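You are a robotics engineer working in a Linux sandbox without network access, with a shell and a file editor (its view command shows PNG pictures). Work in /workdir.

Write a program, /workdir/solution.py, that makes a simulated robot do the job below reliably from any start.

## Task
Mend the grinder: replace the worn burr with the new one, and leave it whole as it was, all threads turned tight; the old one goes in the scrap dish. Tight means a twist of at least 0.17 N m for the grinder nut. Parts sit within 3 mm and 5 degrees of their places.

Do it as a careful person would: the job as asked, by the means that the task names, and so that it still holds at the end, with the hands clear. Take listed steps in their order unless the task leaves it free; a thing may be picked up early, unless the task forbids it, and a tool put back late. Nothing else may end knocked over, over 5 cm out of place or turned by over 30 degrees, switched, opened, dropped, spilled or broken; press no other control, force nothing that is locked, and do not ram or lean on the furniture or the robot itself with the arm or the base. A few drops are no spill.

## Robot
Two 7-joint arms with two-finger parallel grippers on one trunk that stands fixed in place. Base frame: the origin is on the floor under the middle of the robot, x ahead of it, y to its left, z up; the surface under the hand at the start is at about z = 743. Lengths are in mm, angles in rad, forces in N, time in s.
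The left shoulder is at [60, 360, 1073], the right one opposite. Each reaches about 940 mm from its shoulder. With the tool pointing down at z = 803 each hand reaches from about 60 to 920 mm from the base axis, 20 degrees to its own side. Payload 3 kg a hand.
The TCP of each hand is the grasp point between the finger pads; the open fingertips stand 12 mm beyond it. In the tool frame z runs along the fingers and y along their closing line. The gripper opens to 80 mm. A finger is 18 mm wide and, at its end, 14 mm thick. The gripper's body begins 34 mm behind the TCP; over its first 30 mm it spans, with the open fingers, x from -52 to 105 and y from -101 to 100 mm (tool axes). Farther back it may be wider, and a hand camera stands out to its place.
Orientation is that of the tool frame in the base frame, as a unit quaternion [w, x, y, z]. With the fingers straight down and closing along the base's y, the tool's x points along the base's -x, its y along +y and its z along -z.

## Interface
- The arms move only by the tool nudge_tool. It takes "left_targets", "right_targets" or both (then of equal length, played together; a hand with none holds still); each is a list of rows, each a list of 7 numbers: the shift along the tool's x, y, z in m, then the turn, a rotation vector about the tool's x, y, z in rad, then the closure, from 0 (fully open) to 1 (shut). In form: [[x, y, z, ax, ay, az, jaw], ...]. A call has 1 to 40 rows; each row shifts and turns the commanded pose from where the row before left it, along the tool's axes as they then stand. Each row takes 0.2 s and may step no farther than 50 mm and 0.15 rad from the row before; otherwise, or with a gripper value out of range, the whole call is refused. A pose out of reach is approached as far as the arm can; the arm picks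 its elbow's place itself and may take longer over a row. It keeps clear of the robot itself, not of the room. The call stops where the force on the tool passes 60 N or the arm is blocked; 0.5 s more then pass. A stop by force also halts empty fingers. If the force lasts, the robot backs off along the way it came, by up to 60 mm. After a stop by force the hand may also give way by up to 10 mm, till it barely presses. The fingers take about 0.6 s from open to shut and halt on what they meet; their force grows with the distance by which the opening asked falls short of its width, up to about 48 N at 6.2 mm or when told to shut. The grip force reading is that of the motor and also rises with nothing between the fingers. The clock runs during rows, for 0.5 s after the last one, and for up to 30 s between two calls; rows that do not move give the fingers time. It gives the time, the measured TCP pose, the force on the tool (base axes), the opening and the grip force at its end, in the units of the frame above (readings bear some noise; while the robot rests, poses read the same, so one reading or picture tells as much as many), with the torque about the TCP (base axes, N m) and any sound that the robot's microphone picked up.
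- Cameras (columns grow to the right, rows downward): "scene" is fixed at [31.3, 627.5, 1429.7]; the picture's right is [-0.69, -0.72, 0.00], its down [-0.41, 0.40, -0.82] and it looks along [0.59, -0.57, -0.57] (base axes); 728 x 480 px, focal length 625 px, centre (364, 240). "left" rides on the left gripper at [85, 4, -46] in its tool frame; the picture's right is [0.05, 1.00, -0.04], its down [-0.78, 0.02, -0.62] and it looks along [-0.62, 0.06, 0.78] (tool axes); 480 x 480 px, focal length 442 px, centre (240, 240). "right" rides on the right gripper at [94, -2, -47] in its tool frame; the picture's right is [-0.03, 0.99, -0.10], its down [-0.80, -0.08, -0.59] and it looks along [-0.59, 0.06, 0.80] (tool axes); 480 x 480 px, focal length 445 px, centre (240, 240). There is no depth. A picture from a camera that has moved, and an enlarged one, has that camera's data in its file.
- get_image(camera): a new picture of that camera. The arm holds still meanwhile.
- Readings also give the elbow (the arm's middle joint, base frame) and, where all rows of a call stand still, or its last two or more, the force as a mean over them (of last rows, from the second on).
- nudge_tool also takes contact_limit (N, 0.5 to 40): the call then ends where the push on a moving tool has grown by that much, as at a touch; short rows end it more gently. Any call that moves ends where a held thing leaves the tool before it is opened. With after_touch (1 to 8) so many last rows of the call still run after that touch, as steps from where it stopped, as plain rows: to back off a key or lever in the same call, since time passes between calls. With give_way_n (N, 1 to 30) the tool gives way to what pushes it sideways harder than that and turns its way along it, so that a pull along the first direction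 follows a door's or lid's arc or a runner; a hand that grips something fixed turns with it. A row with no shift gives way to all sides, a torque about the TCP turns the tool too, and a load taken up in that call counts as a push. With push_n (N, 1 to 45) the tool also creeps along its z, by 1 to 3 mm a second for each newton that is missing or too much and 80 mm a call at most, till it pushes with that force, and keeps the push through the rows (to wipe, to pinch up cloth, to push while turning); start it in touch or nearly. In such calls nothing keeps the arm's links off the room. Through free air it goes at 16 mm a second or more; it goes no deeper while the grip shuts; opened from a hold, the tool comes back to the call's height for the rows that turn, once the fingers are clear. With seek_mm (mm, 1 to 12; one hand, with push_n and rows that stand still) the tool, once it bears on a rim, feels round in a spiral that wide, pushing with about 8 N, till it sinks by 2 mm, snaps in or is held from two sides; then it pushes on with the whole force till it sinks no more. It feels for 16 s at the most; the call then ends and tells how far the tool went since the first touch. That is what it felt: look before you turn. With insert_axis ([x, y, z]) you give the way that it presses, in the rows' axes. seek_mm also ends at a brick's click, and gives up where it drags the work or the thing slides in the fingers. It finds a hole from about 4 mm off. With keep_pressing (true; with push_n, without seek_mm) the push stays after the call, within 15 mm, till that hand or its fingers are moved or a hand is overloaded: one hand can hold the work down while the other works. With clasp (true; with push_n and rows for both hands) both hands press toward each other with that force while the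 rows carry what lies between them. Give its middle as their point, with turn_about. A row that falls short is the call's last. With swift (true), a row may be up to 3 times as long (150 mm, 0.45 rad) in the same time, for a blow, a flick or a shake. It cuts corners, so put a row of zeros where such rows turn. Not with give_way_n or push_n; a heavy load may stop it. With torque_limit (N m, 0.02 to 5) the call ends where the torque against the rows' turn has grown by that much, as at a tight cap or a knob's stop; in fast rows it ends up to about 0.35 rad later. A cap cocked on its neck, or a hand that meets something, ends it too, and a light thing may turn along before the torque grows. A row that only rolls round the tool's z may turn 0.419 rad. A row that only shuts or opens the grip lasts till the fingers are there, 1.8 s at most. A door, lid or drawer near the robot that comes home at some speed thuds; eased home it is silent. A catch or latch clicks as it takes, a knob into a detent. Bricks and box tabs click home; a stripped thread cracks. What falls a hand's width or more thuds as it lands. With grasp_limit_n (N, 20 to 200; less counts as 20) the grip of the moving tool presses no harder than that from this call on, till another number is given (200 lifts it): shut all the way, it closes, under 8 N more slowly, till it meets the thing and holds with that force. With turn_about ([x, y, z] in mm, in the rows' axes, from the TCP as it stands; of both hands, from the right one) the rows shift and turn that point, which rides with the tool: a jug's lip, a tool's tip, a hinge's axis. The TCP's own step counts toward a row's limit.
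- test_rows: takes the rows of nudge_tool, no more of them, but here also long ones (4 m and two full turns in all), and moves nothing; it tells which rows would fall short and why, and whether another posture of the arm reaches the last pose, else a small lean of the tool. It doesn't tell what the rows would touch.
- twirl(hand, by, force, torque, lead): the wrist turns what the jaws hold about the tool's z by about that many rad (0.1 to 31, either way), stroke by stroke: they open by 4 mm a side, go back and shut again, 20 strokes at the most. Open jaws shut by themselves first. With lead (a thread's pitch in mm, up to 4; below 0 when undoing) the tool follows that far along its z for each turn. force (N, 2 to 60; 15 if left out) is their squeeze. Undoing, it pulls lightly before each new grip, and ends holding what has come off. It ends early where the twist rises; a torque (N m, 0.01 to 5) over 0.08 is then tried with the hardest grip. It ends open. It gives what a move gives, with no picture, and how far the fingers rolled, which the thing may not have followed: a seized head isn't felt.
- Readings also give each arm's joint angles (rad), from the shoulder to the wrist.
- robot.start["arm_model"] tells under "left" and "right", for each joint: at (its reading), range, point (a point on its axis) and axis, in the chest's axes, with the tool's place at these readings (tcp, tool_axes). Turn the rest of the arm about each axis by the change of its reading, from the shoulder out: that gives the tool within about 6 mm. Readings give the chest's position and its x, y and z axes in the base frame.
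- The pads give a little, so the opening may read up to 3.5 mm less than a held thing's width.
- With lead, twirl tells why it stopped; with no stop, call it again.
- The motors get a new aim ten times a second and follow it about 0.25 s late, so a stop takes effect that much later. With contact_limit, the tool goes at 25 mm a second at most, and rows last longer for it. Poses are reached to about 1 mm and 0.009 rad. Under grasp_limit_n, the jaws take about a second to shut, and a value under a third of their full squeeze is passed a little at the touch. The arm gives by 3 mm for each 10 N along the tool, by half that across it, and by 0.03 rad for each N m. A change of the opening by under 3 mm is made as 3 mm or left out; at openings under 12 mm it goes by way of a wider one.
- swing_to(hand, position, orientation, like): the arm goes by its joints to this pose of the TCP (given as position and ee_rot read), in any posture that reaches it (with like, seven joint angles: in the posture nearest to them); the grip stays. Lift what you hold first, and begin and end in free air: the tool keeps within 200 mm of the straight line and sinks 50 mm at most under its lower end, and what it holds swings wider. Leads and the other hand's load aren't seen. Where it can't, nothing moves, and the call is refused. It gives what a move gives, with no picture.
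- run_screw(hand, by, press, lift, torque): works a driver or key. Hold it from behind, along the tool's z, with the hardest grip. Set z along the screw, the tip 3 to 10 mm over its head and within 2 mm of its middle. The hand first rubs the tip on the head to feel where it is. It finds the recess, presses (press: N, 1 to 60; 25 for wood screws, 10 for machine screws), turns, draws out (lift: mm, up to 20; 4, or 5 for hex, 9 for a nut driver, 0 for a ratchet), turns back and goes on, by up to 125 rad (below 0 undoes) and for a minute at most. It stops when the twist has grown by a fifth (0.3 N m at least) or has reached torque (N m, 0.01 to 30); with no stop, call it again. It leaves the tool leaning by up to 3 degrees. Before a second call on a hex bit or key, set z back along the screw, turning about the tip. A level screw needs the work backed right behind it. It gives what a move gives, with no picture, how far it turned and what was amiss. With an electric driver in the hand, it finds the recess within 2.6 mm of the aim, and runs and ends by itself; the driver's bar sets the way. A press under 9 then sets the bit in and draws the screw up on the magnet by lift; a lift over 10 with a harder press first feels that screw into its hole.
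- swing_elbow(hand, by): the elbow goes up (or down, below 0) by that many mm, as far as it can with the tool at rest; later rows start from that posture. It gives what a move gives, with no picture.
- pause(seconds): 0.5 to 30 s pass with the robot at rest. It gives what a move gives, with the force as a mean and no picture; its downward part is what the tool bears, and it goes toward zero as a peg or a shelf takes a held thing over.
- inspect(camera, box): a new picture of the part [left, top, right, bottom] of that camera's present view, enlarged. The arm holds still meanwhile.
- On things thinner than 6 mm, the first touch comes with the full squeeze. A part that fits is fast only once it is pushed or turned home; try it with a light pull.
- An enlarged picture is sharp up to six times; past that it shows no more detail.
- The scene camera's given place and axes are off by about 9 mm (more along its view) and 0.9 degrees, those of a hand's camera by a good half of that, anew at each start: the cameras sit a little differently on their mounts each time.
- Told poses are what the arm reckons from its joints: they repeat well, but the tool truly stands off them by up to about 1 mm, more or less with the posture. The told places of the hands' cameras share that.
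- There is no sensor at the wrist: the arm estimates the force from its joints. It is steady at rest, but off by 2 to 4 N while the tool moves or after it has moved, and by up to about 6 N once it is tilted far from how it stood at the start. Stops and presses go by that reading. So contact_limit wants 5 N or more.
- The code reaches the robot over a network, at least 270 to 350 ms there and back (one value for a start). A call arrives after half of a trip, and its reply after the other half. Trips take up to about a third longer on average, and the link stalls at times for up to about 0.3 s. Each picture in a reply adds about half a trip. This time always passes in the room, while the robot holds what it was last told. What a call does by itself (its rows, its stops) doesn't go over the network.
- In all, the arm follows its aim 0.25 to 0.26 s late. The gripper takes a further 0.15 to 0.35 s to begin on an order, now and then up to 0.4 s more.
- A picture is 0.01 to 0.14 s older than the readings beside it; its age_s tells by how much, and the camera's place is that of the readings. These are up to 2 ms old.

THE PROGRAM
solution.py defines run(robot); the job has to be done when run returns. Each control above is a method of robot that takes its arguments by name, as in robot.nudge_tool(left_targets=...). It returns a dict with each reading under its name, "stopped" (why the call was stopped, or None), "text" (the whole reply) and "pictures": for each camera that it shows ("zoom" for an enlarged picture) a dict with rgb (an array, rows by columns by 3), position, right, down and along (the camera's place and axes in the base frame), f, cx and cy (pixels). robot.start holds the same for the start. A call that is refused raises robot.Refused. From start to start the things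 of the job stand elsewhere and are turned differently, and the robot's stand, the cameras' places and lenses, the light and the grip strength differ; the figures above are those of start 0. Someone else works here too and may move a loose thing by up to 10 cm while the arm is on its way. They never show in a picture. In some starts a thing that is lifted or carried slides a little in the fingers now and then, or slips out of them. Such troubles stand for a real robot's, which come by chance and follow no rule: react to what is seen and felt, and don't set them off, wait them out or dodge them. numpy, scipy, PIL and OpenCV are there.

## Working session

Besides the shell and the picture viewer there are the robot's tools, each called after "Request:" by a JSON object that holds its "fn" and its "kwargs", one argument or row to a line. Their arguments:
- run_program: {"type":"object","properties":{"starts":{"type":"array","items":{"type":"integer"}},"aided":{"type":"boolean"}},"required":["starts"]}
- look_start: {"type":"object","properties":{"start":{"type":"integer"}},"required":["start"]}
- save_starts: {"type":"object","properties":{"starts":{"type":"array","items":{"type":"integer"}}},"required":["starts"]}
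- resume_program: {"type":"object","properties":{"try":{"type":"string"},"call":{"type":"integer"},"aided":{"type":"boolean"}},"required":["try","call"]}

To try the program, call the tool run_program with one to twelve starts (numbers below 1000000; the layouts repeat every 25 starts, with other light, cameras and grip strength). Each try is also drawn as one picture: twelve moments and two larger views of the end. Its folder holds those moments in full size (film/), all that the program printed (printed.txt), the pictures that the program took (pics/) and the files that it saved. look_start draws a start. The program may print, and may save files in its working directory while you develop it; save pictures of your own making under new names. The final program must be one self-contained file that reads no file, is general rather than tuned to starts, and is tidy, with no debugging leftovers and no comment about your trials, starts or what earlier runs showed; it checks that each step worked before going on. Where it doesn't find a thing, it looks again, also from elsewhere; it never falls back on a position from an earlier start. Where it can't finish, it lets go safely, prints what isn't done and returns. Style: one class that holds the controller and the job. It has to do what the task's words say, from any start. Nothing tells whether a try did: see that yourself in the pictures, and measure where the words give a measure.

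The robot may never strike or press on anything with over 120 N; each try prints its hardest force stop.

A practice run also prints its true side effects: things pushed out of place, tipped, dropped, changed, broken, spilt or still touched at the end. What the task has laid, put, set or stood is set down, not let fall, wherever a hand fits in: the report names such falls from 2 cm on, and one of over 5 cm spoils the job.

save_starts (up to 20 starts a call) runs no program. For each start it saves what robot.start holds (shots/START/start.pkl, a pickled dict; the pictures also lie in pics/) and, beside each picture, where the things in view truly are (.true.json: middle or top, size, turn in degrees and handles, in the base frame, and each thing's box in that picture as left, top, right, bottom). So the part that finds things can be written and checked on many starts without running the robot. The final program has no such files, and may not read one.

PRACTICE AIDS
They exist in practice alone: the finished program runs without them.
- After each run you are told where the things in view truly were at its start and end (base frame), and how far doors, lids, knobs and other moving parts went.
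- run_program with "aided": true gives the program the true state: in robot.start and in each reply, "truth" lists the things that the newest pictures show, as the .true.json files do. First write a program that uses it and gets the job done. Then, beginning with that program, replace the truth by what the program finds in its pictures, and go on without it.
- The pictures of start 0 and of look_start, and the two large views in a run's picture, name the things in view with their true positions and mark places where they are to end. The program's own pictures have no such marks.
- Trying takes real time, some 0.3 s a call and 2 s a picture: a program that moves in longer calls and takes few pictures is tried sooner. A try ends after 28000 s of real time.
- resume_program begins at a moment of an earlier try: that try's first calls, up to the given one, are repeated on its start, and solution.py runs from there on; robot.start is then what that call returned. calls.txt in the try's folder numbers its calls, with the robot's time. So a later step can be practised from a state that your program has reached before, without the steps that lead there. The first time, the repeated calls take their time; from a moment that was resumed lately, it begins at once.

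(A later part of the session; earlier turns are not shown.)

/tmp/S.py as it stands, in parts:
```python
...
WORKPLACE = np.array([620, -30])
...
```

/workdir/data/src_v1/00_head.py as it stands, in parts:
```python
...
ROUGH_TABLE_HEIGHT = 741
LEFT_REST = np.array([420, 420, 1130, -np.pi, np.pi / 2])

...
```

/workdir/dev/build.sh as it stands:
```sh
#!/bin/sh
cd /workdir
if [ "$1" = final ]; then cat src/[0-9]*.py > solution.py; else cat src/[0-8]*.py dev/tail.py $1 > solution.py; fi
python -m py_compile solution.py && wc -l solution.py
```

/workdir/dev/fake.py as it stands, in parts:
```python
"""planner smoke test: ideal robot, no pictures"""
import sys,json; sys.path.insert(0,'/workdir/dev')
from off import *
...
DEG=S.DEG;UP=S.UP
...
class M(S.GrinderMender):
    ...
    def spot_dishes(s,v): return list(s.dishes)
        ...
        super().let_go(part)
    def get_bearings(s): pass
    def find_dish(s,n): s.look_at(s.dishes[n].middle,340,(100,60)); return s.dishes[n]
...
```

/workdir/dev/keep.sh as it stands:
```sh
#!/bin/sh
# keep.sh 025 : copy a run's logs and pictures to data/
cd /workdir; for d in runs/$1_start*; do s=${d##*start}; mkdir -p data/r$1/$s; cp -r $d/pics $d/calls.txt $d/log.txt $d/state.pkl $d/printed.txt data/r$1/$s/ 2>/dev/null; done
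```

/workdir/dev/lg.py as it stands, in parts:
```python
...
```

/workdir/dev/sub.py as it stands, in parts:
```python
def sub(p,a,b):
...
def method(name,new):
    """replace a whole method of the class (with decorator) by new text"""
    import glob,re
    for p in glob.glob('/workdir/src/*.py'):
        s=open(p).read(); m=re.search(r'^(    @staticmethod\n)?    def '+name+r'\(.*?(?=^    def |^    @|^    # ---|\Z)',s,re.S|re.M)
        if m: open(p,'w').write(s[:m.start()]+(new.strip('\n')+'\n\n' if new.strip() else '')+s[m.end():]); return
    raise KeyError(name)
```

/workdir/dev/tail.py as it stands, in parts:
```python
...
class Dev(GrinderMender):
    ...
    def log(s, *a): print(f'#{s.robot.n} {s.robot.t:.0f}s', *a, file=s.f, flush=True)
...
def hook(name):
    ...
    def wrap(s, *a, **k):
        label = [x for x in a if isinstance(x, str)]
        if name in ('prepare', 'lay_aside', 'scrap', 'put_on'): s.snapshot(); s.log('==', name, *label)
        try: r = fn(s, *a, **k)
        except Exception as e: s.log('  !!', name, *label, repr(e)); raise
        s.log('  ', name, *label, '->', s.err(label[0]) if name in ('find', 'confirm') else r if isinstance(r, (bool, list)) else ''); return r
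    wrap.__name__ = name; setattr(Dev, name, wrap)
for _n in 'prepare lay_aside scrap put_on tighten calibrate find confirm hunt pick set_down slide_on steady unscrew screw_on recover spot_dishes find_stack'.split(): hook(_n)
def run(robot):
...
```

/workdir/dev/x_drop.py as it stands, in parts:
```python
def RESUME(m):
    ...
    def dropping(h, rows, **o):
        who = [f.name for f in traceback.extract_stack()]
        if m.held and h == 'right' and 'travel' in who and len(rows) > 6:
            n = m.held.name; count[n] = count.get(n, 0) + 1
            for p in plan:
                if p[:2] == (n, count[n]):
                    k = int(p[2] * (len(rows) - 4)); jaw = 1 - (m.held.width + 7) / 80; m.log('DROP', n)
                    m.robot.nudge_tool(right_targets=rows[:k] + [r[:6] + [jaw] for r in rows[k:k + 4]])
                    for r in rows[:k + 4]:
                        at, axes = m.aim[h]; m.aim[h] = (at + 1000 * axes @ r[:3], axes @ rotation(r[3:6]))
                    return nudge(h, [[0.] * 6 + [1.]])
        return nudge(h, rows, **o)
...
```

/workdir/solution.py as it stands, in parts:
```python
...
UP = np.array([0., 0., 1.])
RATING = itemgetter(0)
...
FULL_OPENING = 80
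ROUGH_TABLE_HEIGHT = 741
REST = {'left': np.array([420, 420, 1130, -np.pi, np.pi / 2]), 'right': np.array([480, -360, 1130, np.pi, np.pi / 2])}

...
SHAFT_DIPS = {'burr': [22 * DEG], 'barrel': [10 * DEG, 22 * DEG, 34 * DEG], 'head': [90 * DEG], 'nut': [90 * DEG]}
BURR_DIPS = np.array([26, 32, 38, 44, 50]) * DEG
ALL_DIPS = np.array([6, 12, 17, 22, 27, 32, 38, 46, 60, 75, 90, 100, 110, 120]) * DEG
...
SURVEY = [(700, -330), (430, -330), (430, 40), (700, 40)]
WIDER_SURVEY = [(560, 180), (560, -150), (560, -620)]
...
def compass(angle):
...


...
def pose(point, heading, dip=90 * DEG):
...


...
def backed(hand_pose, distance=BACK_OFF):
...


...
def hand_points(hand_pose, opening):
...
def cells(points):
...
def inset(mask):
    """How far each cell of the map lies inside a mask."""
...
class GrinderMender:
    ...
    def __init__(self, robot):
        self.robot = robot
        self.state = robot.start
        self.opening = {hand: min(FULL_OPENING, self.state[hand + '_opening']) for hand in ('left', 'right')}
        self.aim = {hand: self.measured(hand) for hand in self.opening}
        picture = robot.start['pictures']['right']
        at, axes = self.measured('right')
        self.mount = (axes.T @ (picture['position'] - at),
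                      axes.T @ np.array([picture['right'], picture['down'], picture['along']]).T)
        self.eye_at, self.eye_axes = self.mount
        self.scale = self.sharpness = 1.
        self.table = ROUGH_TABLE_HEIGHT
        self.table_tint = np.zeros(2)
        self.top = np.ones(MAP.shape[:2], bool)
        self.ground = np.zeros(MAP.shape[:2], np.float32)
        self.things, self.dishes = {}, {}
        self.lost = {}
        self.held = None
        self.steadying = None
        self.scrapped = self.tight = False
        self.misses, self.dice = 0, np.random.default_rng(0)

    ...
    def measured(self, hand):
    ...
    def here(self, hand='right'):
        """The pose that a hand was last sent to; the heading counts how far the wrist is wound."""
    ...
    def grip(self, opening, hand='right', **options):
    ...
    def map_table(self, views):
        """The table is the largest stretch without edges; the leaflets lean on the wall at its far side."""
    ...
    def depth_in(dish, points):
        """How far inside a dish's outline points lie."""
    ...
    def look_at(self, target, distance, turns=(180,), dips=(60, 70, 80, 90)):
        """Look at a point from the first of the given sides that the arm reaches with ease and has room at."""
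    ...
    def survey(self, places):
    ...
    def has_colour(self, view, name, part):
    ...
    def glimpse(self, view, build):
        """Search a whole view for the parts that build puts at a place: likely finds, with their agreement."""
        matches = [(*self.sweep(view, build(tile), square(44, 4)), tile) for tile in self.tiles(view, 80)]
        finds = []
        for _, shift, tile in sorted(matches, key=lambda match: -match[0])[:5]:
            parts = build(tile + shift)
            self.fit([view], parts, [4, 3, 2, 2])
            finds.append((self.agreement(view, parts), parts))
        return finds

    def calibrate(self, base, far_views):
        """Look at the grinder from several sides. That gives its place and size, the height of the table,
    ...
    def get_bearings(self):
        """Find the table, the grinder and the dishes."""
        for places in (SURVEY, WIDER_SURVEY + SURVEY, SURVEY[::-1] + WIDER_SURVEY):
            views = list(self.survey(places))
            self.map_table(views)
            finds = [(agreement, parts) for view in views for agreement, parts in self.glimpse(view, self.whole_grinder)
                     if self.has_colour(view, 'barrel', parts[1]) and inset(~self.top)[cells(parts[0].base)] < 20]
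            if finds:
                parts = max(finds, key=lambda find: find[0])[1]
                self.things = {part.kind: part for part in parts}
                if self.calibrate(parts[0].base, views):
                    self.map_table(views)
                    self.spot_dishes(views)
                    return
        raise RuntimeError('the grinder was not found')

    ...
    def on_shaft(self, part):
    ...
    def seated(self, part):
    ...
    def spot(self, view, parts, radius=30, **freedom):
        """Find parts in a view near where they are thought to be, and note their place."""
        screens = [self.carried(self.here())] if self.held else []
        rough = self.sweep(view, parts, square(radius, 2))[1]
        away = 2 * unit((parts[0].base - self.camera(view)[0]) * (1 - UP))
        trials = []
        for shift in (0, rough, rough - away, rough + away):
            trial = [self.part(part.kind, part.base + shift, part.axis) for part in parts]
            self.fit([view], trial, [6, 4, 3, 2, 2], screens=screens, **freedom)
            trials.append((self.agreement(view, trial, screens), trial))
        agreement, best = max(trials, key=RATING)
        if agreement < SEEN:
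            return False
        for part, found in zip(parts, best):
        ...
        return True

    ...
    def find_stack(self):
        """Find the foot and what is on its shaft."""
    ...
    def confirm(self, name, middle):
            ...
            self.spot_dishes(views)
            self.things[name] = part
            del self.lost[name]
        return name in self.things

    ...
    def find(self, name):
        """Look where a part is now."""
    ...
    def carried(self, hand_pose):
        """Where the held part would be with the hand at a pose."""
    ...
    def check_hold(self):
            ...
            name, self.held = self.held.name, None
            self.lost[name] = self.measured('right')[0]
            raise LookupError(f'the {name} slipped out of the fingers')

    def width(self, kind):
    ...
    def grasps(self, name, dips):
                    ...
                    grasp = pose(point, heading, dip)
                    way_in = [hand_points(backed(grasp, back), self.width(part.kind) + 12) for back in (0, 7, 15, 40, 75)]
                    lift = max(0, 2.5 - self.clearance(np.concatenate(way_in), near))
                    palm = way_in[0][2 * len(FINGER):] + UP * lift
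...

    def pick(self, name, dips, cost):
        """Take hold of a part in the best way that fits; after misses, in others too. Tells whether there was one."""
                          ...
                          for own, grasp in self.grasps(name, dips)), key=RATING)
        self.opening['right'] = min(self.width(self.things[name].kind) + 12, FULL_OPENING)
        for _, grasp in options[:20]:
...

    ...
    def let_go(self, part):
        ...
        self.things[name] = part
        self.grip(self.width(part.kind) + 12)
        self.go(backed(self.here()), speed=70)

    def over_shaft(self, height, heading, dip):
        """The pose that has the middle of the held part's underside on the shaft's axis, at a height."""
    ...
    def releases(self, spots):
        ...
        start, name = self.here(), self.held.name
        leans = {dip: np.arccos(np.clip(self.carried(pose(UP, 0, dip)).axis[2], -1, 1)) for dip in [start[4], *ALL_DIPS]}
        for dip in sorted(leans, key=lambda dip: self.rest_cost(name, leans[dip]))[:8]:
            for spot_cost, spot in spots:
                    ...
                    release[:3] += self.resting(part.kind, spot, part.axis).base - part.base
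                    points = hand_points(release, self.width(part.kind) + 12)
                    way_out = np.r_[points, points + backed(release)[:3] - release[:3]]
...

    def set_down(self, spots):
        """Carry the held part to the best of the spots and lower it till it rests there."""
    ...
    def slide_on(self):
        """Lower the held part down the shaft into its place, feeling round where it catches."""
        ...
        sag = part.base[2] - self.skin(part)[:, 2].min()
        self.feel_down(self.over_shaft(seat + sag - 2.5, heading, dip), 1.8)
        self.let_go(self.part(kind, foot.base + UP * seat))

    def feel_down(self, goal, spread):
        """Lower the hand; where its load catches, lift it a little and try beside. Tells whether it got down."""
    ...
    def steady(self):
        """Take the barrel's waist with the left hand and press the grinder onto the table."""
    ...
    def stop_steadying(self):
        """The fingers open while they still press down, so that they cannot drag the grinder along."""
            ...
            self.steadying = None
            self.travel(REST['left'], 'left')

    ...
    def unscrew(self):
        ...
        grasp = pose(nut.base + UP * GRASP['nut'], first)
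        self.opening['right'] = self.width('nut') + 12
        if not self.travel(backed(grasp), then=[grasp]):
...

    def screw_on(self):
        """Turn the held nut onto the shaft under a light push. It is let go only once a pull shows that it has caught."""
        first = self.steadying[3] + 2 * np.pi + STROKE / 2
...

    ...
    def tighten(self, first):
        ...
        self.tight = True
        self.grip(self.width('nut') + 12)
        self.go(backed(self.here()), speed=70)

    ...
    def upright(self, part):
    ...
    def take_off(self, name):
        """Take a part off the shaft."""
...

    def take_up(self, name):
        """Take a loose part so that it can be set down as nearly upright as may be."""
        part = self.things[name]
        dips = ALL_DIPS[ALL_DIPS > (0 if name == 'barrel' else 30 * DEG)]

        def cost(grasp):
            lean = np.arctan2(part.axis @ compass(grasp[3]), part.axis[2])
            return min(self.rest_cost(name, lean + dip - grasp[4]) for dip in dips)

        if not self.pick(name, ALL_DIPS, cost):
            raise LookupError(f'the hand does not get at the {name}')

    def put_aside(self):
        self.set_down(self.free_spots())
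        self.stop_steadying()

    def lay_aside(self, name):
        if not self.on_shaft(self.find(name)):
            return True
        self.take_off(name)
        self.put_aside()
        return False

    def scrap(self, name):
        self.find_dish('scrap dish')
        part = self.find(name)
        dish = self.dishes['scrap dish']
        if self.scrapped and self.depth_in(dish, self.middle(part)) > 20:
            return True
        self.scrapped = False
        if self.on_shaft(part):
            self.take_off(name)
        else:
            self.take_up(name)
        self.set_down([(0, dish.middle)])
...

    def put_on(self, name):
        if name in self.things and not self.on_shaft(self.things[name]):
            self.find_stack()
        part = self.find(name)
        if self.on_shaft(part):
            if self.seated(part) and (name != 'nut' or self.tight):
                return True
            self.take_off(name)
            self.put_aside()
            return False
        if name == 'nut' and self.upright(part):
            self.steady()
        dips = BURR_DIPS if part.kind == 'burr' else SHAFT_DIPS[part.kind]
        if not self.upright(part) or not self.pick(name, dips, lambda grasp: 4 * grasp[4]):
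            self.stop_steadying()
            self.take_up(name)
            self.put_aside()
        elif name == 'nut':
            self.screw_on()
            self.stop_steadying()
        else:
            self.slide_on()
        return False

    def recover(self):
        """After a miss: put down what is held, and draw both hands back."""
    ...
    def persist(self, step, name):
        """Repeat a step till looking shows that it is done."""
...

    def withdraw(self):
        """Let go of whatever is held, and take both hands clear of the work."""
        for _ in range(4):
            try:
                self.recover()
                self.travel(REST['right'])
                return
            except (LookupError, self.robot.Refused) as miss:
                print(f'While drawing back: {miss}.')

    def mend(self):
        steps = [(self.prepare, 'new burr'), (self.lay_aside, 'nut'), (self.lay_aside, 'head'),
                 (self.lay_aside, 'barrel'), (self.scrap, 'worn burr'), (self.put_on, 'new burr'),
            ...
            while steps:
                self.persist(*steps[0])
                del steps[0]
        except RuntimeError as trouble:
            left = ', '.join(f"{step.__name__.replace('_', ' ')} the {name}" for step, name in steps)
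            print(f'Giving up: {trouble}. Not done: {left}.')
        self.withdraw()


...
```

```bash
cd /workdir && cat > /tmp/e.py <<'EOF'
import sys; sys.path.insert(0,'/workdir/dev')
from sub import *
sub('10',"""        self.lost = {}
""","""        self.lost, self.dropped = {}, set()
""")
sub('10',"self.scrapped = self.tight = False","self.tight = False")
sub('60',"""            self.lost[name] = self.measured('right')[0]
""","""            self.lost[name] = self.measured('right')[0]
            self.dropped.add(name)
""")
sub('60',"""        self.things[name] = part
        self.grip(""","""        self.things[name] = part
        self.dropped.discard(name)
        self.grip(""")
sub('60',"""        self.feel_down(self.over_shaft(seat + sag - 2.5, heading, dip), 1.8)
""","""        home = self.over_shaft(seat + sag - 2.5, heading, dip)
        if not self.feel_down(home, 1.8) and self.here()[2] > home[2] + 30:
            raise LookupError(f'the {self.held.name} sticks on the shaft')
""")
method('take_up','''
    def take_up(self, name):
        """Take a loose part so that it can be set down as nearly upright as may be. Tells whether the hand fitted."""
        part = self.things[name]
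        dips = ALL_DIPS[ALL_DIPS > (0 if name == 'barrel' else 30 * DEG)]

        def cost(grasp):
            lean = np.arctan2(part.axis @ compass(grasp[3]), part.axis[2])
            return min(self.rest_cost(name, lean + dip - grasp[4]) for dip in dips)

        return self.pick(name, ALL_DIPS, cost)

    def make_room(self, name):
        """Move a loose neighbour away from a part."""
        middle = self.middle(self.things[name])
        gaps = {other: np.linalg.norm(self.middle(part) - middle)
                for other, part in self.things.items() if other != name and not self.on_shaft(part)}
        for other in sorted(gaps, key=gaps.get):
            if gaps[other] < 130 and self.find(other) and self.take_up(other):
                return self.put_aside()

    def take(self, name):
        if self.on_shaft(self.things[name]):
            self.take_off(name)
        elif not self.take_up(name):
            self.make_room(name)
            raise LookupError(f'the hand did not get at the {name}')
''')
method('lay_aside','''
    def lay_aside(self, name):
        part = self.find(name)
        if not self.on_shaft(part) and self.upright(part) and name not in self.dropped:
            return True
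        self.take(name)
        self.put_aside()
        return False
''')
method('scrap','''
    def scrap(self, name):
        self.find_dish('scrap dish')
        part = self.find(name)
        dish = self.dishes['scrap dish']
        if self.depth_in(dish, self.middle(part)) > 20 and name not in self.dropped:
            return True
        self.take(name)
        self.set_down([(0, dish.middle)])
        return False
''')
method('put_on','''
    def put_on(self, name):
        if name in self.things and not self.on_shaft(self.things[name]):
            self.find_stack()
        part = self.find(name)
        if self.seated(part) and (name != 'nut' or self.tight):
            return True
        ready = self.upright(part) and not self.on_shaft(part)
        if ready and name == 'nut':
            self.steady()
        dips = BURR_DIPS if part.kind == 'burr' else SHAFT_DIPS[part.kind]
        if not ready or not self.pick(name, dips, lambda grasp: 4 * grasp[4]):
            self.stop_steadying()
            self.take(name)
            self.put_aside()
        elif name == 'nut':
            self.screw_on()
            self.stop_steadying()
        else:
            self.slide_on()
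        return False
''')
method('withdraw','''
    def withdraw(self):
        """Let go of whatever is held, and take both hands clear of the work."""
        work = self.things['foot'].base if 'foot' in self.things else np.r_[WORKPLACE, self.table]
        for _ in range(4):
            try:
                self.recover()
                self.look_at(work, 480)
                return
            except (LookupError, self.robot.Refused) as miss:
                print(f'While drawing back: {miss}.')
''')
sub('00',"""REST = {'left': np.array([420, 420, 1130, -np.pi, np.pi / 2]), 'right': np.array([480, -360, 1130, np.pi, np.pi / 2])}""","LEFT_REST = np.array([420, 420, 1130, -np.pi, np.pi / 2])")
sub('70',"REST['left']","LEFT_REST"); sub('80',"REST['left']","LEFT_REST")
sub('80',"""                self.persist(*steps[0])
                del steps[0]
        except RuntimeError as trouble:
            left = ', '.join(f"{step.__name__.replace('_', ' ')} the {name}" for step, name in steps)
            print(f'Giving up: {trouble}. Not done: {left}.')
""","""                self.persist(*steps[0])
                del steps[0]
            print('The grinder is mended.')
        except Exception as trouble:
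            left = ', '.join(f"{step.__name__.replace('_', ' ')} the {name}" for step, name in steps)
            print(f'Giving up: {trouble}. Not done: {left}.')
""")
method('get_bearings','''
    def sight_grinder(self, views):
        """The likeliest find of the whole grinder on the table, if there is one."""
        finds = [(agreement, parts) for view in views for agreement, parts in self.glimpse(view, self.whole_grinder)
                 if self.has_colour(view, 'barrel', parts[1]) and inset(~self.top)[cells(parts[0].base)] < 20]
        return max([(0.27, None), *finds], key=RATING)[1]

    def get_bearings(self):
        """Find the table, the grinder and the dishes."""
        for places in (SURVEY, WIDER_SURVEY + SURVEY, SURVEY[::-1] + WIDER_SURVEY):
            views = list(self.survey(places))
            for middle in [WORKPLACE, *np.array(SURVEY)]:
                self.map_table(views, middle)
                parts = self.sight_grinder(views)
                if parts:
                    self.things = {part.kind: part for part in parts}
                    if not self.calibrate(parts[0].base, views):
                        break
                    self.map_table(views, middle)
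                    self.spot_dishes(views)
                    return
        raise RuntimeError('the grinder was not found')
''')
sub('50',"sorted(matches, key=lambda match: -match[0])[:5]","sorted(matches, key=RATING)[-5:]")
sub('50',"key=lambda find: find[0]","key=RATING")
sub('60',"""                    way_in = [hand_points(backed(grasp, back), self.width(part.kind) + 12) for back in (0, 7, 15, 40, 75)]
""","""                    way_in = [hand_points(backed(grasp, back), self.gape(part.kind)) for back in (0, 7, 15, 40, 75)]
""")
sub('60',"""    @staticmethod
    def rest_cost""",'''    def gape(self, kind):
        """The opening at which the fingers pass on both sides of a part."""
        return self.width(kind) + 12

    @staticmethod
    def rest_cost''')
sub('60',"min(self.width(self.things[name].kind) + 12, FULL_OPENING)","self.gape(self.things[name].kind)")
sub('60',"self.grip(self.width(part.kind) + 12)","self.grip(self.gape(part.kind))")
sub('60',"hand_points(release, self.width(part.kind) + 12)","hand_points(release, self.gape(part.kind))")
sub('60',"""        leans = {dip: np.arccos(np.clip(self.carried(pose(UP, 0, dip)).axis[2], -1, 1)) for dip in [start[4], *ALL_DIPS]}
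""","""        leans = {dip: np.arccos(self.carried(pose(UP, 0, dip)).axis[2].clip(-1, 1)) for dip in [start[4], *ALL_DIPS]}
""")
sub('70',"self.opening['right'] = self.width('nut') + 12","self.opening['right'] = self.gape('nut')")
sub('70',"self.grip(self.width('nut') + 12)","self.grip(self.gape('nut'))")
method('roll','''
    @staticmethod
    def roll(angle, opening, sink=0., rows=4):
        """Rows that turn the right hand about its own axis; a positive angle tightens."""
        row = [0., 0., round(sink / rows / 1000, 4), 0., 0., round(angle / rows, 4), 1 - opening / FULL_OPENING]
        return [row] * rows
''')
sub('70','''"""Turn the held nut onto the shaft under a light push. It is let go only once a pull shows that it has caught."""''','''"""Turn the held nut onto the shaft under a light push. It is let go once a pull shows that it has caught."""''')
sub('/workdir/dev/x_drop.py',"jaw = 1 - (m.held.width + 7) / 80","jaw = 1 - (m.width(m.held.kind) + 7) / 80")
sub('/workdir/dev/tail.py',"spot_dishes find_stack'","spot_dishes find_stack make_room'")
EOF
python /tmp/e.py; awk 'length>120{print FILENAME": "FNR}' src/*.py; dev/build.sh; python -m pyflakes solution.py 2>&1 | head; cat dev/fake.py | head -30
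```

```text
1437 solution.py
python3.13: No module named pyflakes
"""planner smoke test: ideal robot, no pictures"""
import sys,json; sys.path.insert(0,'/workdir/dev')
from off import *
from scipy.spatial.transform import Rotation
DEG=S.DEG;UP=S.UP
class Fake:
    class Refused(Exception): pass
    def __init__(s,st):
        s.start=st; s.s={k:v for k,v in st.items() if k!='pictures'}; s.s['text']=''; s.s['stopped']=None; s.P={}
        for h in ('left','right'):
            w,x,y,z=st[h+'_ee_rot']; s.P[h]=[np.array(st[h+'_position'],float),Rotation.from_quat([x,y,z,w]).as_matrix(),np.pi*S.SIDE[h]]
    def test_rows(s,**k):
        assert len(list(k.values())[0])<=40,len(list(k.values())[0]); return dict(text='ok')
    def pause(s,**k): return s.s
    def nudge_tool(s,**k):
        h='left' if 'left_targets' in k else 'right'; rows=k[h+'_targets']; p,R,hd=s.P[h]; assert 1<=len(rows)<=40; json.dumps(k)
        for r in rows:
            assert np.linalg.norm(r[:3])<=.05 and np.linalg.norm(r[3:6])<=(.419 if r[3]==r[4]==0 else .15) and 0<=r[6]<=1,r
            p=p+R@r[:3]*1000; R=R@S.rotation(r[3:6]); a=np.arctan2(R[0,1],-R[1,1]); hd+=(a-hd+np.pi)%(2*np.pi)-np.pi
        s.P[h]=[p,R,hd]; q=Rotation.from_matrix(R).as_quat(); b=np.arctan2(p[1]+360*S.SIDE[h],p[0]-60)
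        s.s=dict(s.s); s.s.update({h+'_position':p,h+'_ee_rot':[q[3],*q[:3]],h+'_joint angles':[0]*6+[np.pi-S.SIDE[h]*(hd-b)],'time_s':s.s['time_s']+.2*len(rows)+.85})
        m=s.m; near=min(m.things.values(),key=lambda t:np.linalg.norm(t.base+t.axis*S.GRASP.get(t.kind,999)-p),default=None)
        s.s[h+'_opening']=max(80*(1-rows[-1][6]),m.held.width if m.held and h=='right' else m.width(near.kind) if near else 0)
        s.s['stopped']='torque' if 'torque_limit' in k and p[2]<m.table+152.5*m.scale+15 else None
        import traceback
        if traceback.extract_stack()[-4].name=='screw_on' and rows[-1][2]<0: s.s['right_position']=p-UP*3
        return s.s
class M(S.GrinderMender):
    def look(s): return types.SimpleNamespace()
    def spot(s,*a,**k): return True
```

```bash
cd /workdir && cat > /tmp/e.py <<'EOF'
import sys; sys.path.insert(0,'/workdir/dev')
from sub import *
sub('60',"return self.width(kind) + 12","return min(self.width(kind) + 12, FULL_OPENING)")
sub('/workdir/dev/tail.py',"s.log('  !!', name, *label, repr(e)); raise","s.log('  !!', name, *label, repr(e), '' if type(e) in (LookupError, RuntimeError) else traceback.format_exc()); raise")
EOF
python /tmp/e.py; dev/build.sh; python dev/fake.py "[0,6]" 2>&1 | tail -5; cat > /tmp/w.py <<'EOF'
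import ast,sys,builtins
src=open(sys.argv[1]).read(); t=ast.parse(src)
import re
for n in ast.walk(t):
    if isinstance(n,ast.FunctionDef):
        if len(re.findall(r'\b'+n.name+r'\b',src))<2 and n.name not in('run','__init__'): print('unused def',n.name)
        st={x.id for x in ast.walk(n) if isinstance(x,ast.Name) and isinstance(x.ctx,ast.Store)}|{a.arg for a in n.args.args}; ld={x.id for x in ast.walk(n) if isinstance(x,ast.Name) and isinstance(x.ctx,ast.Load)}
        for v in st-ld-{'_'}: print('unused var',n.name,v)
for n in t.body:
    if isinstance(n,ast.Assign):
        for x in ast.walk(n):
            if isinstance(x,ast.Name) and isinstance(x.ctx,ast.Store) and len(re.findall(r'\b'+x.id+r'\b',src))<2: print('unused const',x.id)
for a in set(re.findall(r'self\.(\w+)',src)):
    if not re.search(r'def '+a+r'\(|self\.'+a+r'\b[^=\n(]*= ',src): print('undefined attr',a)
EOF
cp /tmp/w.py dev/lint.py; cat src/[0-9]*.py > /tmp/final.py; python dev/lint.py /tmp/final.py
```

```text
1437 solution.py
The grinder is mended.
0 [401.  62.] sim 403 cpu 7 P nut h142 d90 z163 s0.6 | R [ 148 -161] h190 d90 z12 s0.2 t0 | P head h180 d90 z130 s0.0 | R [  89 -282] h190 d90 z21 s0.2 t0 | P barr h60 d10 z74 s0.0 | R [239 -72] h70 d10 z52 s0.2 t0 | P worn h45 d22 z39 s0.2 | R [148  70] h270 d32 z30 s4.0 t10 | P new  h245 d50 z21 s2.8 | P barr h60 d10 z54 s0.0 | P head h180 d90 z23 s0.0 | P nut h180 d90 z15 s0.0
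The grinder is mended.
6 [764. -15.] sim 407 cpu 7 P nut h220 d90 z160 s3.4 | R [ -63 -234] h190 d90 z12 s0.2 t0 | P head h180 d90 z127 s2.7 | R [-184 -205] h190 d90 z21 s0.2 t0 | P barr h45 d10 z73 s0.2 | R [-124 -385] h70 d10 z51 s0.2 t0 | P worn h30 d22 z36 s0.5 | R [-149  -17] h70 d32 z21 s0.2 t10 | P new  h60 d26 z28 s0.0 | P barr h60 d10 z53 s0.0 | P head h180 d90 z23 s0.0 | P nut h180 d90 z14 s0.0
unused var part self
unused var upright self
```

Request:
{"fn": "run_program", "kwargs": {
  "starts": [37,38,39,40,41,42,43,44,45,46,47,48],
  "aided": true
}}

```text
start 37: the program ran to its end; ended at 1992 s after 899 calls; force stops 0; side effects: none; picture: runs/030_start37/film.png
truly, at the start (base frame, mm): grinder foot middle [513.0, 28.0, 818.0], turned -41.0 degrees; burr middle [336.0, 95.0, 751.0], turned -8.0 degrees; grinder barrel middle [513.0, 28.0, 806.0], turned -41.0 degrees; grinder head middle [513.0, 28.0, 868.0], turned -41.0 degrees; grinder nut middle [513.0, 28.0, 897.0], turned -41.0 degrees; mill scrap top [521.0, 143.0, 742.0], turned -74.0 degrees; scrap dish middle [521.0, 143.0, 744.0], turned -74.0 degrees; spares dish middle [347.0, 82.0, 744.0], turned -67.0 degrees
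truly, at the end (base frame, mm): grinder foot middle [535.0, 6.0, 818.0], turned -38.0 degrees; grinder barrel middle [536.0, 5.0, 806.0], turned -24.0 degrees; grinder head middle [536.0, 6.0, 874.0], turned 125.0 degrees; grinder nut middle [489.0, -220.0, 746.0], turned -78.0 degrees; worn burr middle [523.0, 144.0, 751.0], turned -175.0 degrees; mill scrap top [522.0, 143.0, 742.0], turned -74.0 degrees; scrap dish middle [522.0, 143.0, 744.0], turned -74.0 degrees; grinder leaflet middle [825.0, 114.0, 874.0], turned -78.0 degrees; spares dish middle [347.0, 82.0, 744.0], turned -67.0 degrees
Trying again: the head slipped out of the fingers.
Giving up: it did not work in several tries. Not done: put on the nut, scrap the worn burr.

start 38: the program ran to its end; ended at 2639 s after 1258 calls; force stops 0; side effects: none; picture: runs/030_start38/film.png
truly, at the start (base frame, mm): grinder foot middle [347.0, -161.0, 828.0], turned -85.0 degrees; burr middle [385.0, 0.0, 761.0], turned 37.0 degrees; grinder barrel middle [347.0, -161.0, 816.0], turned -85.0 degrees; grinder head middle [347.0, -161.0, 877.0], turned -85.0 degrees; grinder nut middle [347.0, -161.0, 906.0], turned -85.0 degrees; mill scrap top [520.0, -149.0, 752.0], turned -133.0 degrees; box leaflet middle [772.0, -620.0, 885.0], turned -95.0 degrees; spares dish middle [372.0, -8.0, 754.0], turned -98.0 degrees
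truly, at the end (base frame, mm): grinder foot middle [344.0, -171.0, 828.0], turned -84.0 degrees; burr middle [343.0, -171.0, 778.0], turned -24.0 degrees; grinder barrel middle [343.0, -173.0, 816.0], turned -84.0 degrees; grinder head middle [344.0, -171.0, 883.0], turned 34.0 degrees; grinder nut middle [519.0, -340.0, 756.0], turned -120.0 degrees; worn burr middle [521.0, -150.0, 761.0], turned -166.0 degrees; mill scrap top [520.0, -149.0, 752.0], turned -133.0 degrees; spares dish middle [372.0, -7.0, 754.0], turned -98.0 degrees; scrap dish middle [520.0, -149.0, 754.0], turned -133.0 degrees
Trying again: the barrel sticks on the shaft.
Trying again: the head slipped out of the fingers.
Trying again: the head slipped out of the fingers.
Trying again: the head is not where it was.
Trying again: the nut does not catch the thread.
Trying again: the nut does not catch the thread.
Trying again: the nut does not catch the thread.
Trying again: the nut does not catch the thread.
Trying again: the nut does not catch the thread.
Trying again: the nut does not catch the thread.
Trying again: the nut does not catch the thread.
Trying again: the nut slipped out of the fingers.
Trying again: the nut slipped out of the fingers.
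Trying again: the nut does not catch the thread.
Trying again: the nut does not catch the thread.
Trying again: the nut does not catch the thread.
Trying again: the nut does not catch the thread.
Trying again: the nut does not catch the thread.
Giving up: it did not work in several tries. Not done: put on the nut, scrap the worn burr.

start 39: the program ran to its end; ended at 763 s after 340 calls; force stops 0; side effects: none; picture: runs/030_start39/film.png
truly, at the start (base frame, mm): grinder foot middle [713.0, -97.0, 811.0], turned -3.0 degrees; burr middle [525.0, -7.0, 746.0], turned -18.0 degrees; grinder barrel middle [713.0, -97.0, 799.0], turned -3.0 degrees; grinder head middle [713.0, -97.0, 859.0], turned -3.0 degrees; grinder nut middle [713.0, -97.0, 887.0], turned -3.0 degrees; mill scrap top [699.0, 134.0, 737.0], turned -19.0 degrees; scrap dish middle [699.0, 134.0, 739.0], turned -19.0 degrees; spares dish middle [543.0, -27.0, 739.0], turned -36.0 degrees
truly, at the end (base frame, mm): grinder foot middle [714.0, -99.0, 811.0], turned -5.0 degrees; burr middle [714.0, -99.0, 762.0], turned -37.0 degrees; grinder barrel middle [715.0, -100.0, 799.0], turned -4.0 degrees; grinder head middle [715.0, -100.0, 859.0], turned 4.0 degrees; grinder nut middle [714.0, -99.0, 887.0], turned -20.0 degrees; worn burr middle [698.0, 132.0, 746.0], turned 12.0 degrees; mill scrap top [699.0, 134.0, 737.0], turned -19.0 degrees; spares dish middle [543.0, -27.0, 739.0], turned -36.0 degrees
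The grinder is mended.

start 40: the program ran to its end; ended at 695 s after 327 calls; force stops 0; side effects: none; picture: runs/030_start40/film.png
truly, at the start (base frame, mm): grinder foot middle [579.0, 74.0, 820.0], turned -83.0 degrees; burr middle [460.0, 78.0, 753.0], turned -166.0 degrees; grinder barrel middle [579.0, 74.0, 808.0], turned -83.0 degrees; grinder head middle [579.0, 74.0, 870.0], turned -83.0 degrees; grinder nut middle [579.0, 74.0, 899.0], turned -83.0 degrees; mill scrap top [685.0, 120.0, 744.0], turned -66.0 degrees; box leaflet middle [969.0, -345.0, 874.0], turned -85.0 degrees
truly, at the end (base frame, mm): grinder foot middle [580.0, 73.0, 820.0], turned -83.0 degrees; grinder barrel middle [582.0, 72.0, 808.0], turned -72.0 degrees; grinder head middle [581.0, 72.0, 870.0], turned -73.0 degrees; grinder nut middle [580.0, 73.0, 899.0], turned -59.0 degrees; worn burr middle [686.0, 120.0, 753.0], turned -88.0 degrees; mill scrap top [685.0, 120.0, 744.0], turned -66.0 degrees; spares dish middle [467.0, 97.0, 746.0], turned -36.0 degrees; scrap dish middle [685.0, 120.0, 746.0], turned -66.0 degrees
The grinder is mended.

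start 41: the program ran to its end; ended at 761 s after 339 calls; force stops 0; side effects: none; picture: runs/030_start41/film.png
truly, at the start (base frame, mm): grinder foot middle [714.0, -8.0, 814.0], turned -96.0 degrees; burr middle [504.0, 39.0, 750.0], turned -7.0 degrees; grinder barrel middle [714.0, -8.0, 802.0], turned -96.0 degrees; grinder head middle [714.0, -8.0, 861.0], turned -96.0 degrees; grinder nut middle [714.0, -8.0, 890.0], turned -144.0 degrees; mill scrap top [744.0, 132.0, 741.0], turned -77.0 degrees; scrap dish middle [744.0, 132.0, 743.0], turned -77.0 degrees
truly, at the end (base frame, mm): grinder foot middle [718.0, -11.0, 814.0], turned -97.0 degrees; grinder barrel middle [719.0, -11.0, 802.0], turned -86.0 degrees; grinder head middle [719.0, -11.0, 861.0], turned -86.0 degrees; grinder nut middle [718.0, -11.0, 888.0], turned -107.0 degrees; worn burr middle [744.0, 133.0, 750.0], turned 164.0 degrees; mill scrap top [744.0, 133.0, 741.0], turned -77.0 degrees; spares dish middle [520.0, 14.0, 743.0], turned -130.0 degrees; scrap dish middle [744.0, 133.0, 743.0], turned -77.0 degrees
The grinder is mended.

start 42: the program ran to its end; ended at 693 s after 328 calls; force stops 0; side effects: none; picture: runs/030_start42/film.png
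truly, at the start (base frame, mm): grinder foot middle [554.0, -223.0, 826.0], turned -75.0 degrees; burr middle [412.0, 19.0, 762.0], turned 17.0 degrees; grinder barrel middle [554.0, -223.0, 814.0], turned -75.0 degrees; grinder head middle [554.0, -223.0, 873.0], turned -75.0 degrees; grinder nut middle [554.0, -223.0, 902.0], turned 167.0 degrees; mill scrap top [570.0, -58.0, 753.0], turned -129.0 degrees; scrap dish middle [570.0, -58.0, 755.0], turned -129.0 degrees; spares dish middle [426.0, 26.0, 755.0], turned -118.0 degrees; grinder leaflet middle [924.0, -146.0, 886.0], turned -94.0 degrees
truly, at the end (base frame, mm): grinder foot middle [556.0, -226.0, 826.0], turned -74.0 degrees; grinder barrel middle [558.0, -227.0, 814.0], turned -61.0 degrees; grinder head middle [557.0, -226.0, 873.0], turned -62.0 degrees; grinder nut middle [556.0, -226.0, 901.0], turned -55.0 degrees; worn burr middle [571.0, -54.0, 762.0], turned 5.0 degrees; mill scrap top [570.0, -54.0, 753.0], turned -128.0 degrees; scrap dish middle [570.0, -54.0, 755.0], turned -128.0 degrees
The grinder is mended.

start 43: the program ran to its end; ended at 713 s after 331 calls; force stops 0; side effects: none; picture: runs/030_start43/film.png
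truly, at the start (base frame, mm): grinder foot middle [505.0, -95.0, 820.0], turned -114.0 degrees; burr middle [375.0, 54.0, 751.0], turned -157.0 degrees; grinder barrel middle [505.0, -95.0, 808.0], turned -114.0 degrees; grinder head middle [505.0, -95.0, 871.0], turned -114.0 degrees; grinder nut middle [505.0, -95.0, 901.0], turned -143.0 degrees; mill scrap top [545.0, 61.0, 742.0], turned -24.0 degrees; scrap dish middle [545.0, 61.0, 744.0], turned -24.0 degrees; grinder leaflet middle [847.0, -74.0, 875.0], turned -98.0 degrees
truly, at the end (base frame, mm): grinder foot middle [504.0, -97.0, 820.0], turned -115.0 degrees; grinder barrel middle [503.0, -97.0, 808.0], turned -106.0 degrees; grinder head middle [504.0, -97.0, 871.0], turned -106.0 degrees; grinder nut middle [504.0, -97.0, 900.0], turned -146.0 degrees; worn burr middle [552.0, 62.0, 751.0], turned -65.0 degrees; mill scrap top [544.0, 61.0, 742.0], turned -24.0 degrees; scrap dish middle [544.0, 61.0, 744.0], turned -24.0 degrees; grinder leaflet middle [847.0, -74.0, 875.0], turned -98.0 degrees; spares dish middle [392.0, 65.0, 744.0], turned -128.0 degrees
The grinder is mended.

start 44: the program ran to its end; ended at 803 s after 339 calls; force stops 0; side effects: none; picture: runs/030_start44/film.png
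truly, at the start (base frame, mm): grinder foot middle [533.0, -114.0, 811.0], turned -109.0 degrees; burr middle [479.0, 107.0, 745.0], turned 32.0 degrees; grinder barrel middle [533.0, -114.0, 799.0], turned -109.0 degrees; grinder head middle [533.0, -114.0, 860.0], turned -109.0 degrees; grinder nut middle [533.0, -114.0, 889.0], turned -109.0 degrees; mill scrap top [645.0, -18.0, 736.0], turned -94.0 degrees; spares dish middle [466.0, 115.0, 738.0], turned -102.0 degrees; scrap dish middle [645.0, -18.0, 738.0], turned -94.0 degrees
truly, at the end (base frame, mm): grinder foot middle [536.0, -119.0, 811.0], turned -112.0 degrees; burr middle [536.0, -118.0, 762.0], turned -11.0 degrees; grinder barrel middle [536.0, -119.0, 799.0], turned -102.0 degrees; grinder head middle [536.0, -119.0, 860.0], turned -101.0 degrees; grinder nut middle [536.0, -119.0, 889.0], turned -57.0 degrees; worn burr middle [647.0, -17.0, 745.0], turned -96.0 degrees; mill scrap top [645.0, -18.0, 736.0], turned -94.0 degrees; scrap dish middle [645.0, -18.0, 738.0], turned -94.0 degrees
The grinder is mended.

start 45: the program ran to its end; ended at 802 s after 350 calls; force stops 0; side effects: none; picture: runs/030_start45/film.png
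truly, at the start (base frame, mm): grinder foot middle [587.0, -63.0, 824.0], turned -71.0 degrees; burr middle [398.0, 70.0, 759.0], turned 137.0 degrees; grinder barrel middle [587.0, -63.0, 813.0], turned -71.0 degrees; grinder head middle [587.0, -63.0, 873.0], turned -71.0 degrees; grinder nut middle [587.0, -63.0, 901.0], turned -71.0 degrees; mill scrap top [681.0, 127.0, 750.0], turned -71.0 degrees; scrap dish middle [681.0, 127.0, 752.0], turned -71.0 degrees
truly, at the end (base frame, mm): grinder foot middle [589.0, -66.0, 824.0], turned -72.0 degrees; grinder barrel middle [590.0, -67.0, 813.0], turned -60.0 degrees; grinder head middle [589.0, -67.0, 873.0], turned -60.0 degrees; grinder nut middle [589.0, -66.0, 901.0], turned -115.0 degrees; worn burr middle [682.0, 127.0, 759.0], turned -50.0 degrees; mill scrap top [681.0, 127.0, 750.0], turned -71.0 degrees; scrap dish middle [681.0, 127.0, 752.0], turned -71.0 degrees; spares dish middle [412.0, 67.0, 752.0], turned -77.0 degrees
The grinder is mended.

start 46: the program ran to its end; ended at 791 s after 377 calls; force stops 0; side effects: none; picture: runs/030_start46/film.png
truly, at the start (base frame, mm): grinder foot middle [598.0, -31.0, 829.0], turned -97.0 degrees; burr middle [678.0, 139.0, 759.0], turned -107.0 degrees; grinder barrel middle [598.0, -31.0, 817.0], turned -97.0 degrees; grinder head middle [598.0, -31.0, 881.0], turned -97.0 degrees; grinder nut middle [598.0, -31.0, 912.0], turned -135.0 degrees; mill scrap top [711.0, -96.0, 749.0], turned -50.0 degrees; spares dish middle [687.0, 123.0, 751.0], turned -77.0 degrees
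truly, at the end (base frame, mm): grinder foot middle [596.0, -30.0, 829.0], turned -100.0 degrees; burr middle [595.0, -30.0, 777.0], turned -120.0 degrees; grinder barrel middle [596.0, -30.0, 817.0], turned -78.0 degrees; grinder head middle [596.0, -31.0, 881.0], turned -89.0 degrees; grinder nut middle [596.0, -30.0, 911.0], turned -88.0 degrees; worn burr middle [708.0, -94.0, 759.0], turned -44.0 degrees; mill scrap top [711.0, -96.0, 749.0], turned -50.0 degrees; scrap dish middle [711.0, -96.0, 751.0], turned -50.0 degrees
Trying again: there is no room to set the worn burr down.
The grinder is mended.

start 47: the program ran to its end; ended at 736 s after 328 calls; force stops 0; side effects: none; picture: runs/030_start47/film.png
truly, at the start (base frame, mm): grinder foot middle [560.0, 25.0, 823.0], turned -109.0 degrees; burr middle [540.0, 194.0, 758.0], turned -87.0 degrees; grinder barrel middle [560.0, 25.0, 811.0], turned -109.0 degrees; grinder head middle [560.0, 25.0, 870.0], turned -109.0 degrees; grinder nut middle [560.0, 25.0, 899.0], turned 155.0 degrees; mill scrap top [698.0, 141.0, 749.0], turned -151.0 degrees; spares dish middle [524.0, 208.0, 751.0], turned -73.0 degrees; scrap dish middle [698.0, 141.0, 751.0], turned -151.0 degrees
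truly, at the end (base frame, mm): grinder foot middle [561.0, 23.0, 823.0], turned -110.0 degrees; burr middle [562.0, 23.0, 774.0], turned 41.0 degrees; grinder barrel middle [561.0, 23.0, 811.0], turned -100.0 degrees; grinder head middle [561.0, 23.0, 870.0], turned -110.0 degrees; grinder nut middle [561.0, 23.0, 898.0], turned -102.0 degrees; worn burr middle [697.0, 141.0, 758.0], turned -124.0 degrees; mill scrap top [698.0, 141.0, 749.0], turned -151.0 degrees; spares dish middle [524.0, 208.0, 751.0], turned -73.0 degrees
The grinder is mended.

start 48: the program ran to its end; ended at 769 s after 351 calls; force stops 0; side effects: none; picture: runs/030_start48/film.png
truly, at the start (base frame, mm): grinder foot middle [458.0, -43.0, 828.0], turned -161.0 degrees; burr middle [395.0, 99.0, 762.0], turned -57.0 degrees; grinder barrel middle [458.0, -43.0, 816.0], turned -161.0 degrees; grinder head middle [458.0, -43.0, 876.0], turned -161.0 degrees; grinder nut middle [458.0, -43.0, 904.0], turned -161.0 degrees; mill scrap top [632.0, 58.0, 753.0], turned -11.0 degrees; scrap dish middle [632.0, 58.0, 755.0], turned -11.0 degrees; spares dish middle [419.0, 106.0, 755.0], turned -62.0 degrees; grinder leaflet middle [848.0, 60.0, 875.0], turned -80.0 degrees
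truly, at the end (base frame, mm): grinder foot middle [460.0, -46.0, 828.0], turned -160.0 degrees; grinder barrel middle [461.0, -47.0, 816.0], turned -142.0 degrees; grinder head middle [460.0, -46.0, 876.0], turned -147.0 degrees; grinder nut middle [460.0, -46.0, 904.0], turned 172.0 degrees; worn burr middle [633.0, 57.0, 762.0], turned 143.0 degrees; mill scrap top [632.0, 58.0, 753.0], turned -11.0 degrees; spares dish middle [419.0, 106.0, 755.0], turned -62.0 degrees; scrap dish middle [632.0, 58.0, 755.0], turned -11.0 degrees
Trying again: the barrel is not where it was.
The grinder is mended.
```

```bash
cd /workdir && dev/keep.sh 030; python dev/lg.py 030_start37 | grep -E "head|!!|==" | grep -v "spot True.*foot" | head -50 | cut -c1-150
```

```text
#0 0s == prepare new burr
#43 65s == lay_aside nut
#105 271s == lay_aside nut
#106 271s == lay_aside head
#109 275s find head -> head [515 26.9 867.5] tilt 0 err [0 0.9 -0.5] truetilt 0
#115 285s pick head -> True
#116 288s TRUE head [515, 27, 948] tilt 0 yaw -42
#118 292s TRUE head [639, -190, 786] tilt 0 yaw -55
#119 295s TRUE head [640, -190, 759] tilt 0 yaw -55
#121 299s lay_aside head -> False
#121 299s == lay_aside head
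#122 299s spot True 0.9 head [640.4 -190 758.3] tilt 0 err [0.4 -0 -0.7] truetilt 0
#122 299s find head -> head [640.4 -190 758.3] tilt 0 err [0.4 -0 -0.7] truetilt 0
#122 299s lay_aside head -> True
#122 299s == lay_aside barrel
#137 332s == lay_aside barrel
#138 332s == scrap worn burr
#158 375s == scrap worn burr
#166 388s == put_on new burr
#186 426s == put_on new burr
#187 426s == put_on barrel
#209 471s == put_on barrel
#210 471s == put_on head
#214 477s spot True 0.73 head [639.8 -191.2 758.3] tilt 0 err [-0.2 -1.2 -0.7] truetilt 0
#214 477s find head -> head [639.8 -191.2 758.3] tilt 0 err [-0.2 -1.2 -0.7] truetilt 0
#217 481s spot True 0.9 head [640.6 -190.4 758.3] tilt 0 err [0.6 -0.4 -0.7] truetilt 0
#219 483s spot True 0.87 head [640 -190.5 758.3] tilt 0 err [0 -0.5 -0.7] truetilt 0
#221 489s pick head -> True
#223 491s TRUE head [621, -145, 760] tilt 179 yaw 107
#223 491s !! slide_on LookupError('the head slipped out of the fingers')
#223 491s !! put_on head LookupError('the head slipped out of the fingers')
#225 496s == put_on head
#237 513s confirm head -> head [620.6 -143.8 758.9] tilt 1 err [-0.4 0.2 -0.1] truetilt 180
#237 513s hunt head ->
#237 513s find head -> head [620.6 -143.8 758.9] tilt 1 err [-0.4 0.2 -0.1] truetilt 180
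#240 518s spot True 0.84 head [620.6 -143.8 758.9] tilt 1 err [-0.4 0.2 -0.1] truetilt 180
#242 520s spot True 0.81 head [620.6 -143.9 758.9] tilt 1 err [-0.4 0.1 -0.1] truetilt 180
#244 526s pick head -> True
#246 530s TRUE head [515, 26, 948] tilt 180 yaw 125
#248 535s TRUE head [516, 26, 910] tilt 180 yaw 125
#249 536s TRUE head [514, 26, 913] tilt 180 yaw 126
#250 538s TRUE head [515, 26, 895] tilt 180 yaw 126
#251 540s TRUE head [515, 26, 874] tilt 180 yaw 126
#252 542s TRUE head [515, 25, 877] tilt 180 yaw 126
#253 543s TRUE head [515, 26, 874] tilt 180 yaw 126
#254 544s TRUE head [513, 25, 877] tilt 180 yaw 125
#255 546s TRUE head [514, 25, 874] tilt 180 yaw 125
#256 547s TRUE head [514, 27, 877] tilt 180 yaw 125
#257 549s TRUE head [516, 27, 874] tilt 180 yaw 126
#258 550s TRUE head [515, 25, 877] tilt 180 yaw 125
```

```bash
cd /workdir && python dev/lg.py 030_start38 170 400 | grep -E "head|!!|TRUE foot" | grep -v "spot True.*foot" | head -60 | cut -c1-130
```

```text
#189 417s TRUE foot [343, -157, 830] tilt 4 yaw -85
#190 421s TRUE foot [340, -153, 831] tilt 6 yaw -85
#191 425s TRUE foot [335, -147, 832] tilt 9 yaw -85
#204 443s !! slide_on LookupError('the barrel sticks on the shaft')
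#204 443s !! put_on barrel LookupError('the barrel sticks on the shaft')
#205 445s TRUE foot [337, -146, 828] tilt 0 yaw -79
#232 503s == put_on head
#236 508s spot True 0.95 head [490.7 -461 768.6] tilt 0 err [-0.3 -1 -0.4] truetilt 0
#236 508s find head -> head [490.7 -461 768.6] tilt 0 err [-0.3 -1 -0.4] truetilt 0
#239 512s spot True 0.99 head [490.9 -460.3 768.6] tilt 0 err [-0.1 -0.3 -0.4] truetilt 0
#241 514s spot True 0.96 head [491.7 -460.4 768.6] tilt 0 err [0.7 -0.4 -0.4] truetilt 0
#243 520s pick head -> True
#245 523s TRUE head [492, -434, 769] tilt 0 yaw -132
#245 523s !! slide_on LookupError('the head slipped out of the fingers')
#245 523s !! put_on head LookupError('the head slipped out of the fingers')
#247 528s == put_on head
#259 545s confirm head -> head [492.2 -433.4 768.3] tilt 2 err [0.2 0.6 -0.7] truetilt 0
#259 545s hunt head ->
#259 545s find head -> head [492.2 -433.4 768.3] tilt 2 err [0.2 0.6 -0.7] truetilt 0
#262 550s spot True 0.96 head [493 -433.5 768.3] tilt 2 err [1 0.5 -0.7] truetilt 0
#264 552s spot True 0.92 head [492.8 -433.9 768.3] tilt 2 err [0.8 0.1 -0.7] truetilt 0
#266 559s pick head -> True
#268 562s TRUE head [453, -284, 771] tilt 176 yaw 120
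#268 562s !! slide_on LookupError('the head slipped out of the fingers')
#268 562s !! put_on head LookupError('the head slipped out of the fingers')
#269 563s TRUE head [454, -285, 769] tilt 180 yaw 120
#270 566s == put_on head
#282 585s confirm head -> head [453.6 -285.1 768.7] tilt 2 err [-0.4 -0.1 -0.3] truetilt 180
#282 585s hunt head ->
#282 585s find head -> head [453.6 -285.1 768.7] tilt 2 err [-0.4 -0.1 -0.3] truetilt 180
#284 590s TRUE head [388, -249, 769] tilt 180 yaw 117
#285 590s spot False 0.07 head [453.6 -285.1 768.7] tilt 2 err [65.6 -36.1 -0.3] truetilt 180
#285 590s !! pick head LookupError('the head is not where it was')
#285 590s !! put_on head LookupError('the head is not where it was')
#287 595s == put_on head
#293 601s spot False 0.07 head [453.6 -285.1 768.7] tilt 2 err [65.6 -36.1 -0.3] truetilt 180
#305 619s confirm head -> head [376.2 -242.5 768.6] tilt 2 err [-11.8 6.5 -0.4] truetilt 180
#305 619s hunt head ->
#305 619s find head -> head [376.2 -242.5 768.6] tilt 2 err [-11.8 6.5 -0.4] truetilt 180
#308 623s spot True 0.93 head [376 -243.3 768.6] tilt 2 err [-12 5.7 -0.4] truetilt 180
#310 625s spot True 0.92 head [376.2 -242.8 768.6] tilt 2 err [-11.8 6.2 -0.4] truetilt 180
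#312 632s TRUE head [376, -243, 769] tilt 180 yaw 116
#312 632s pick head -> True
#314 635s TRUE head [336, -147, 958] tilt 180 yaw 73
#316 640s TRUE head [337, -147, 904] tilt 180 yaw 74
#317 642s TRUE head [337, -146, 884] tilt 180 yaw 74
#318 643s TRUE head [336, -147, 886] tilt 179 yaw 74
#319 645s TRUE head [337, -146, 883] tilt 179 yaw 74
#320 646s TRUE head [335, -148, 886] tilt 180 yaw 74
#321 647s TRUE head [335, -148, 884] tilt 180 yaw 74
#322 649s TRUE head [337, -146, 887] tilt 180 yaw 74
#323 650s TRUE head [337, -146, 884] tilt 180 yaw 74
#324 651s TRUE head [338, -148, 887] tilt 180 yaw 74
#325 653s TRUE foot [338, -148, 828] tilt 0 yaw -79
#325 653s TRUE head [338, -148, 883] tilt 180 yaw 74
#326 654s TRUE foot [336, -146, 828] tilt 1 yaw -79
#326 654s TRUE head [335, -145, 887] tilt 180 yaw 74
#327 656s TRUE head [335, -146, 884] tilt 180 yaw 74
#328 657s TRUE head [336, -146, 887] tilt 179 yaw 74
#329 658s TRUE head [336, -146, 884] tilt 179 yaw 74
```

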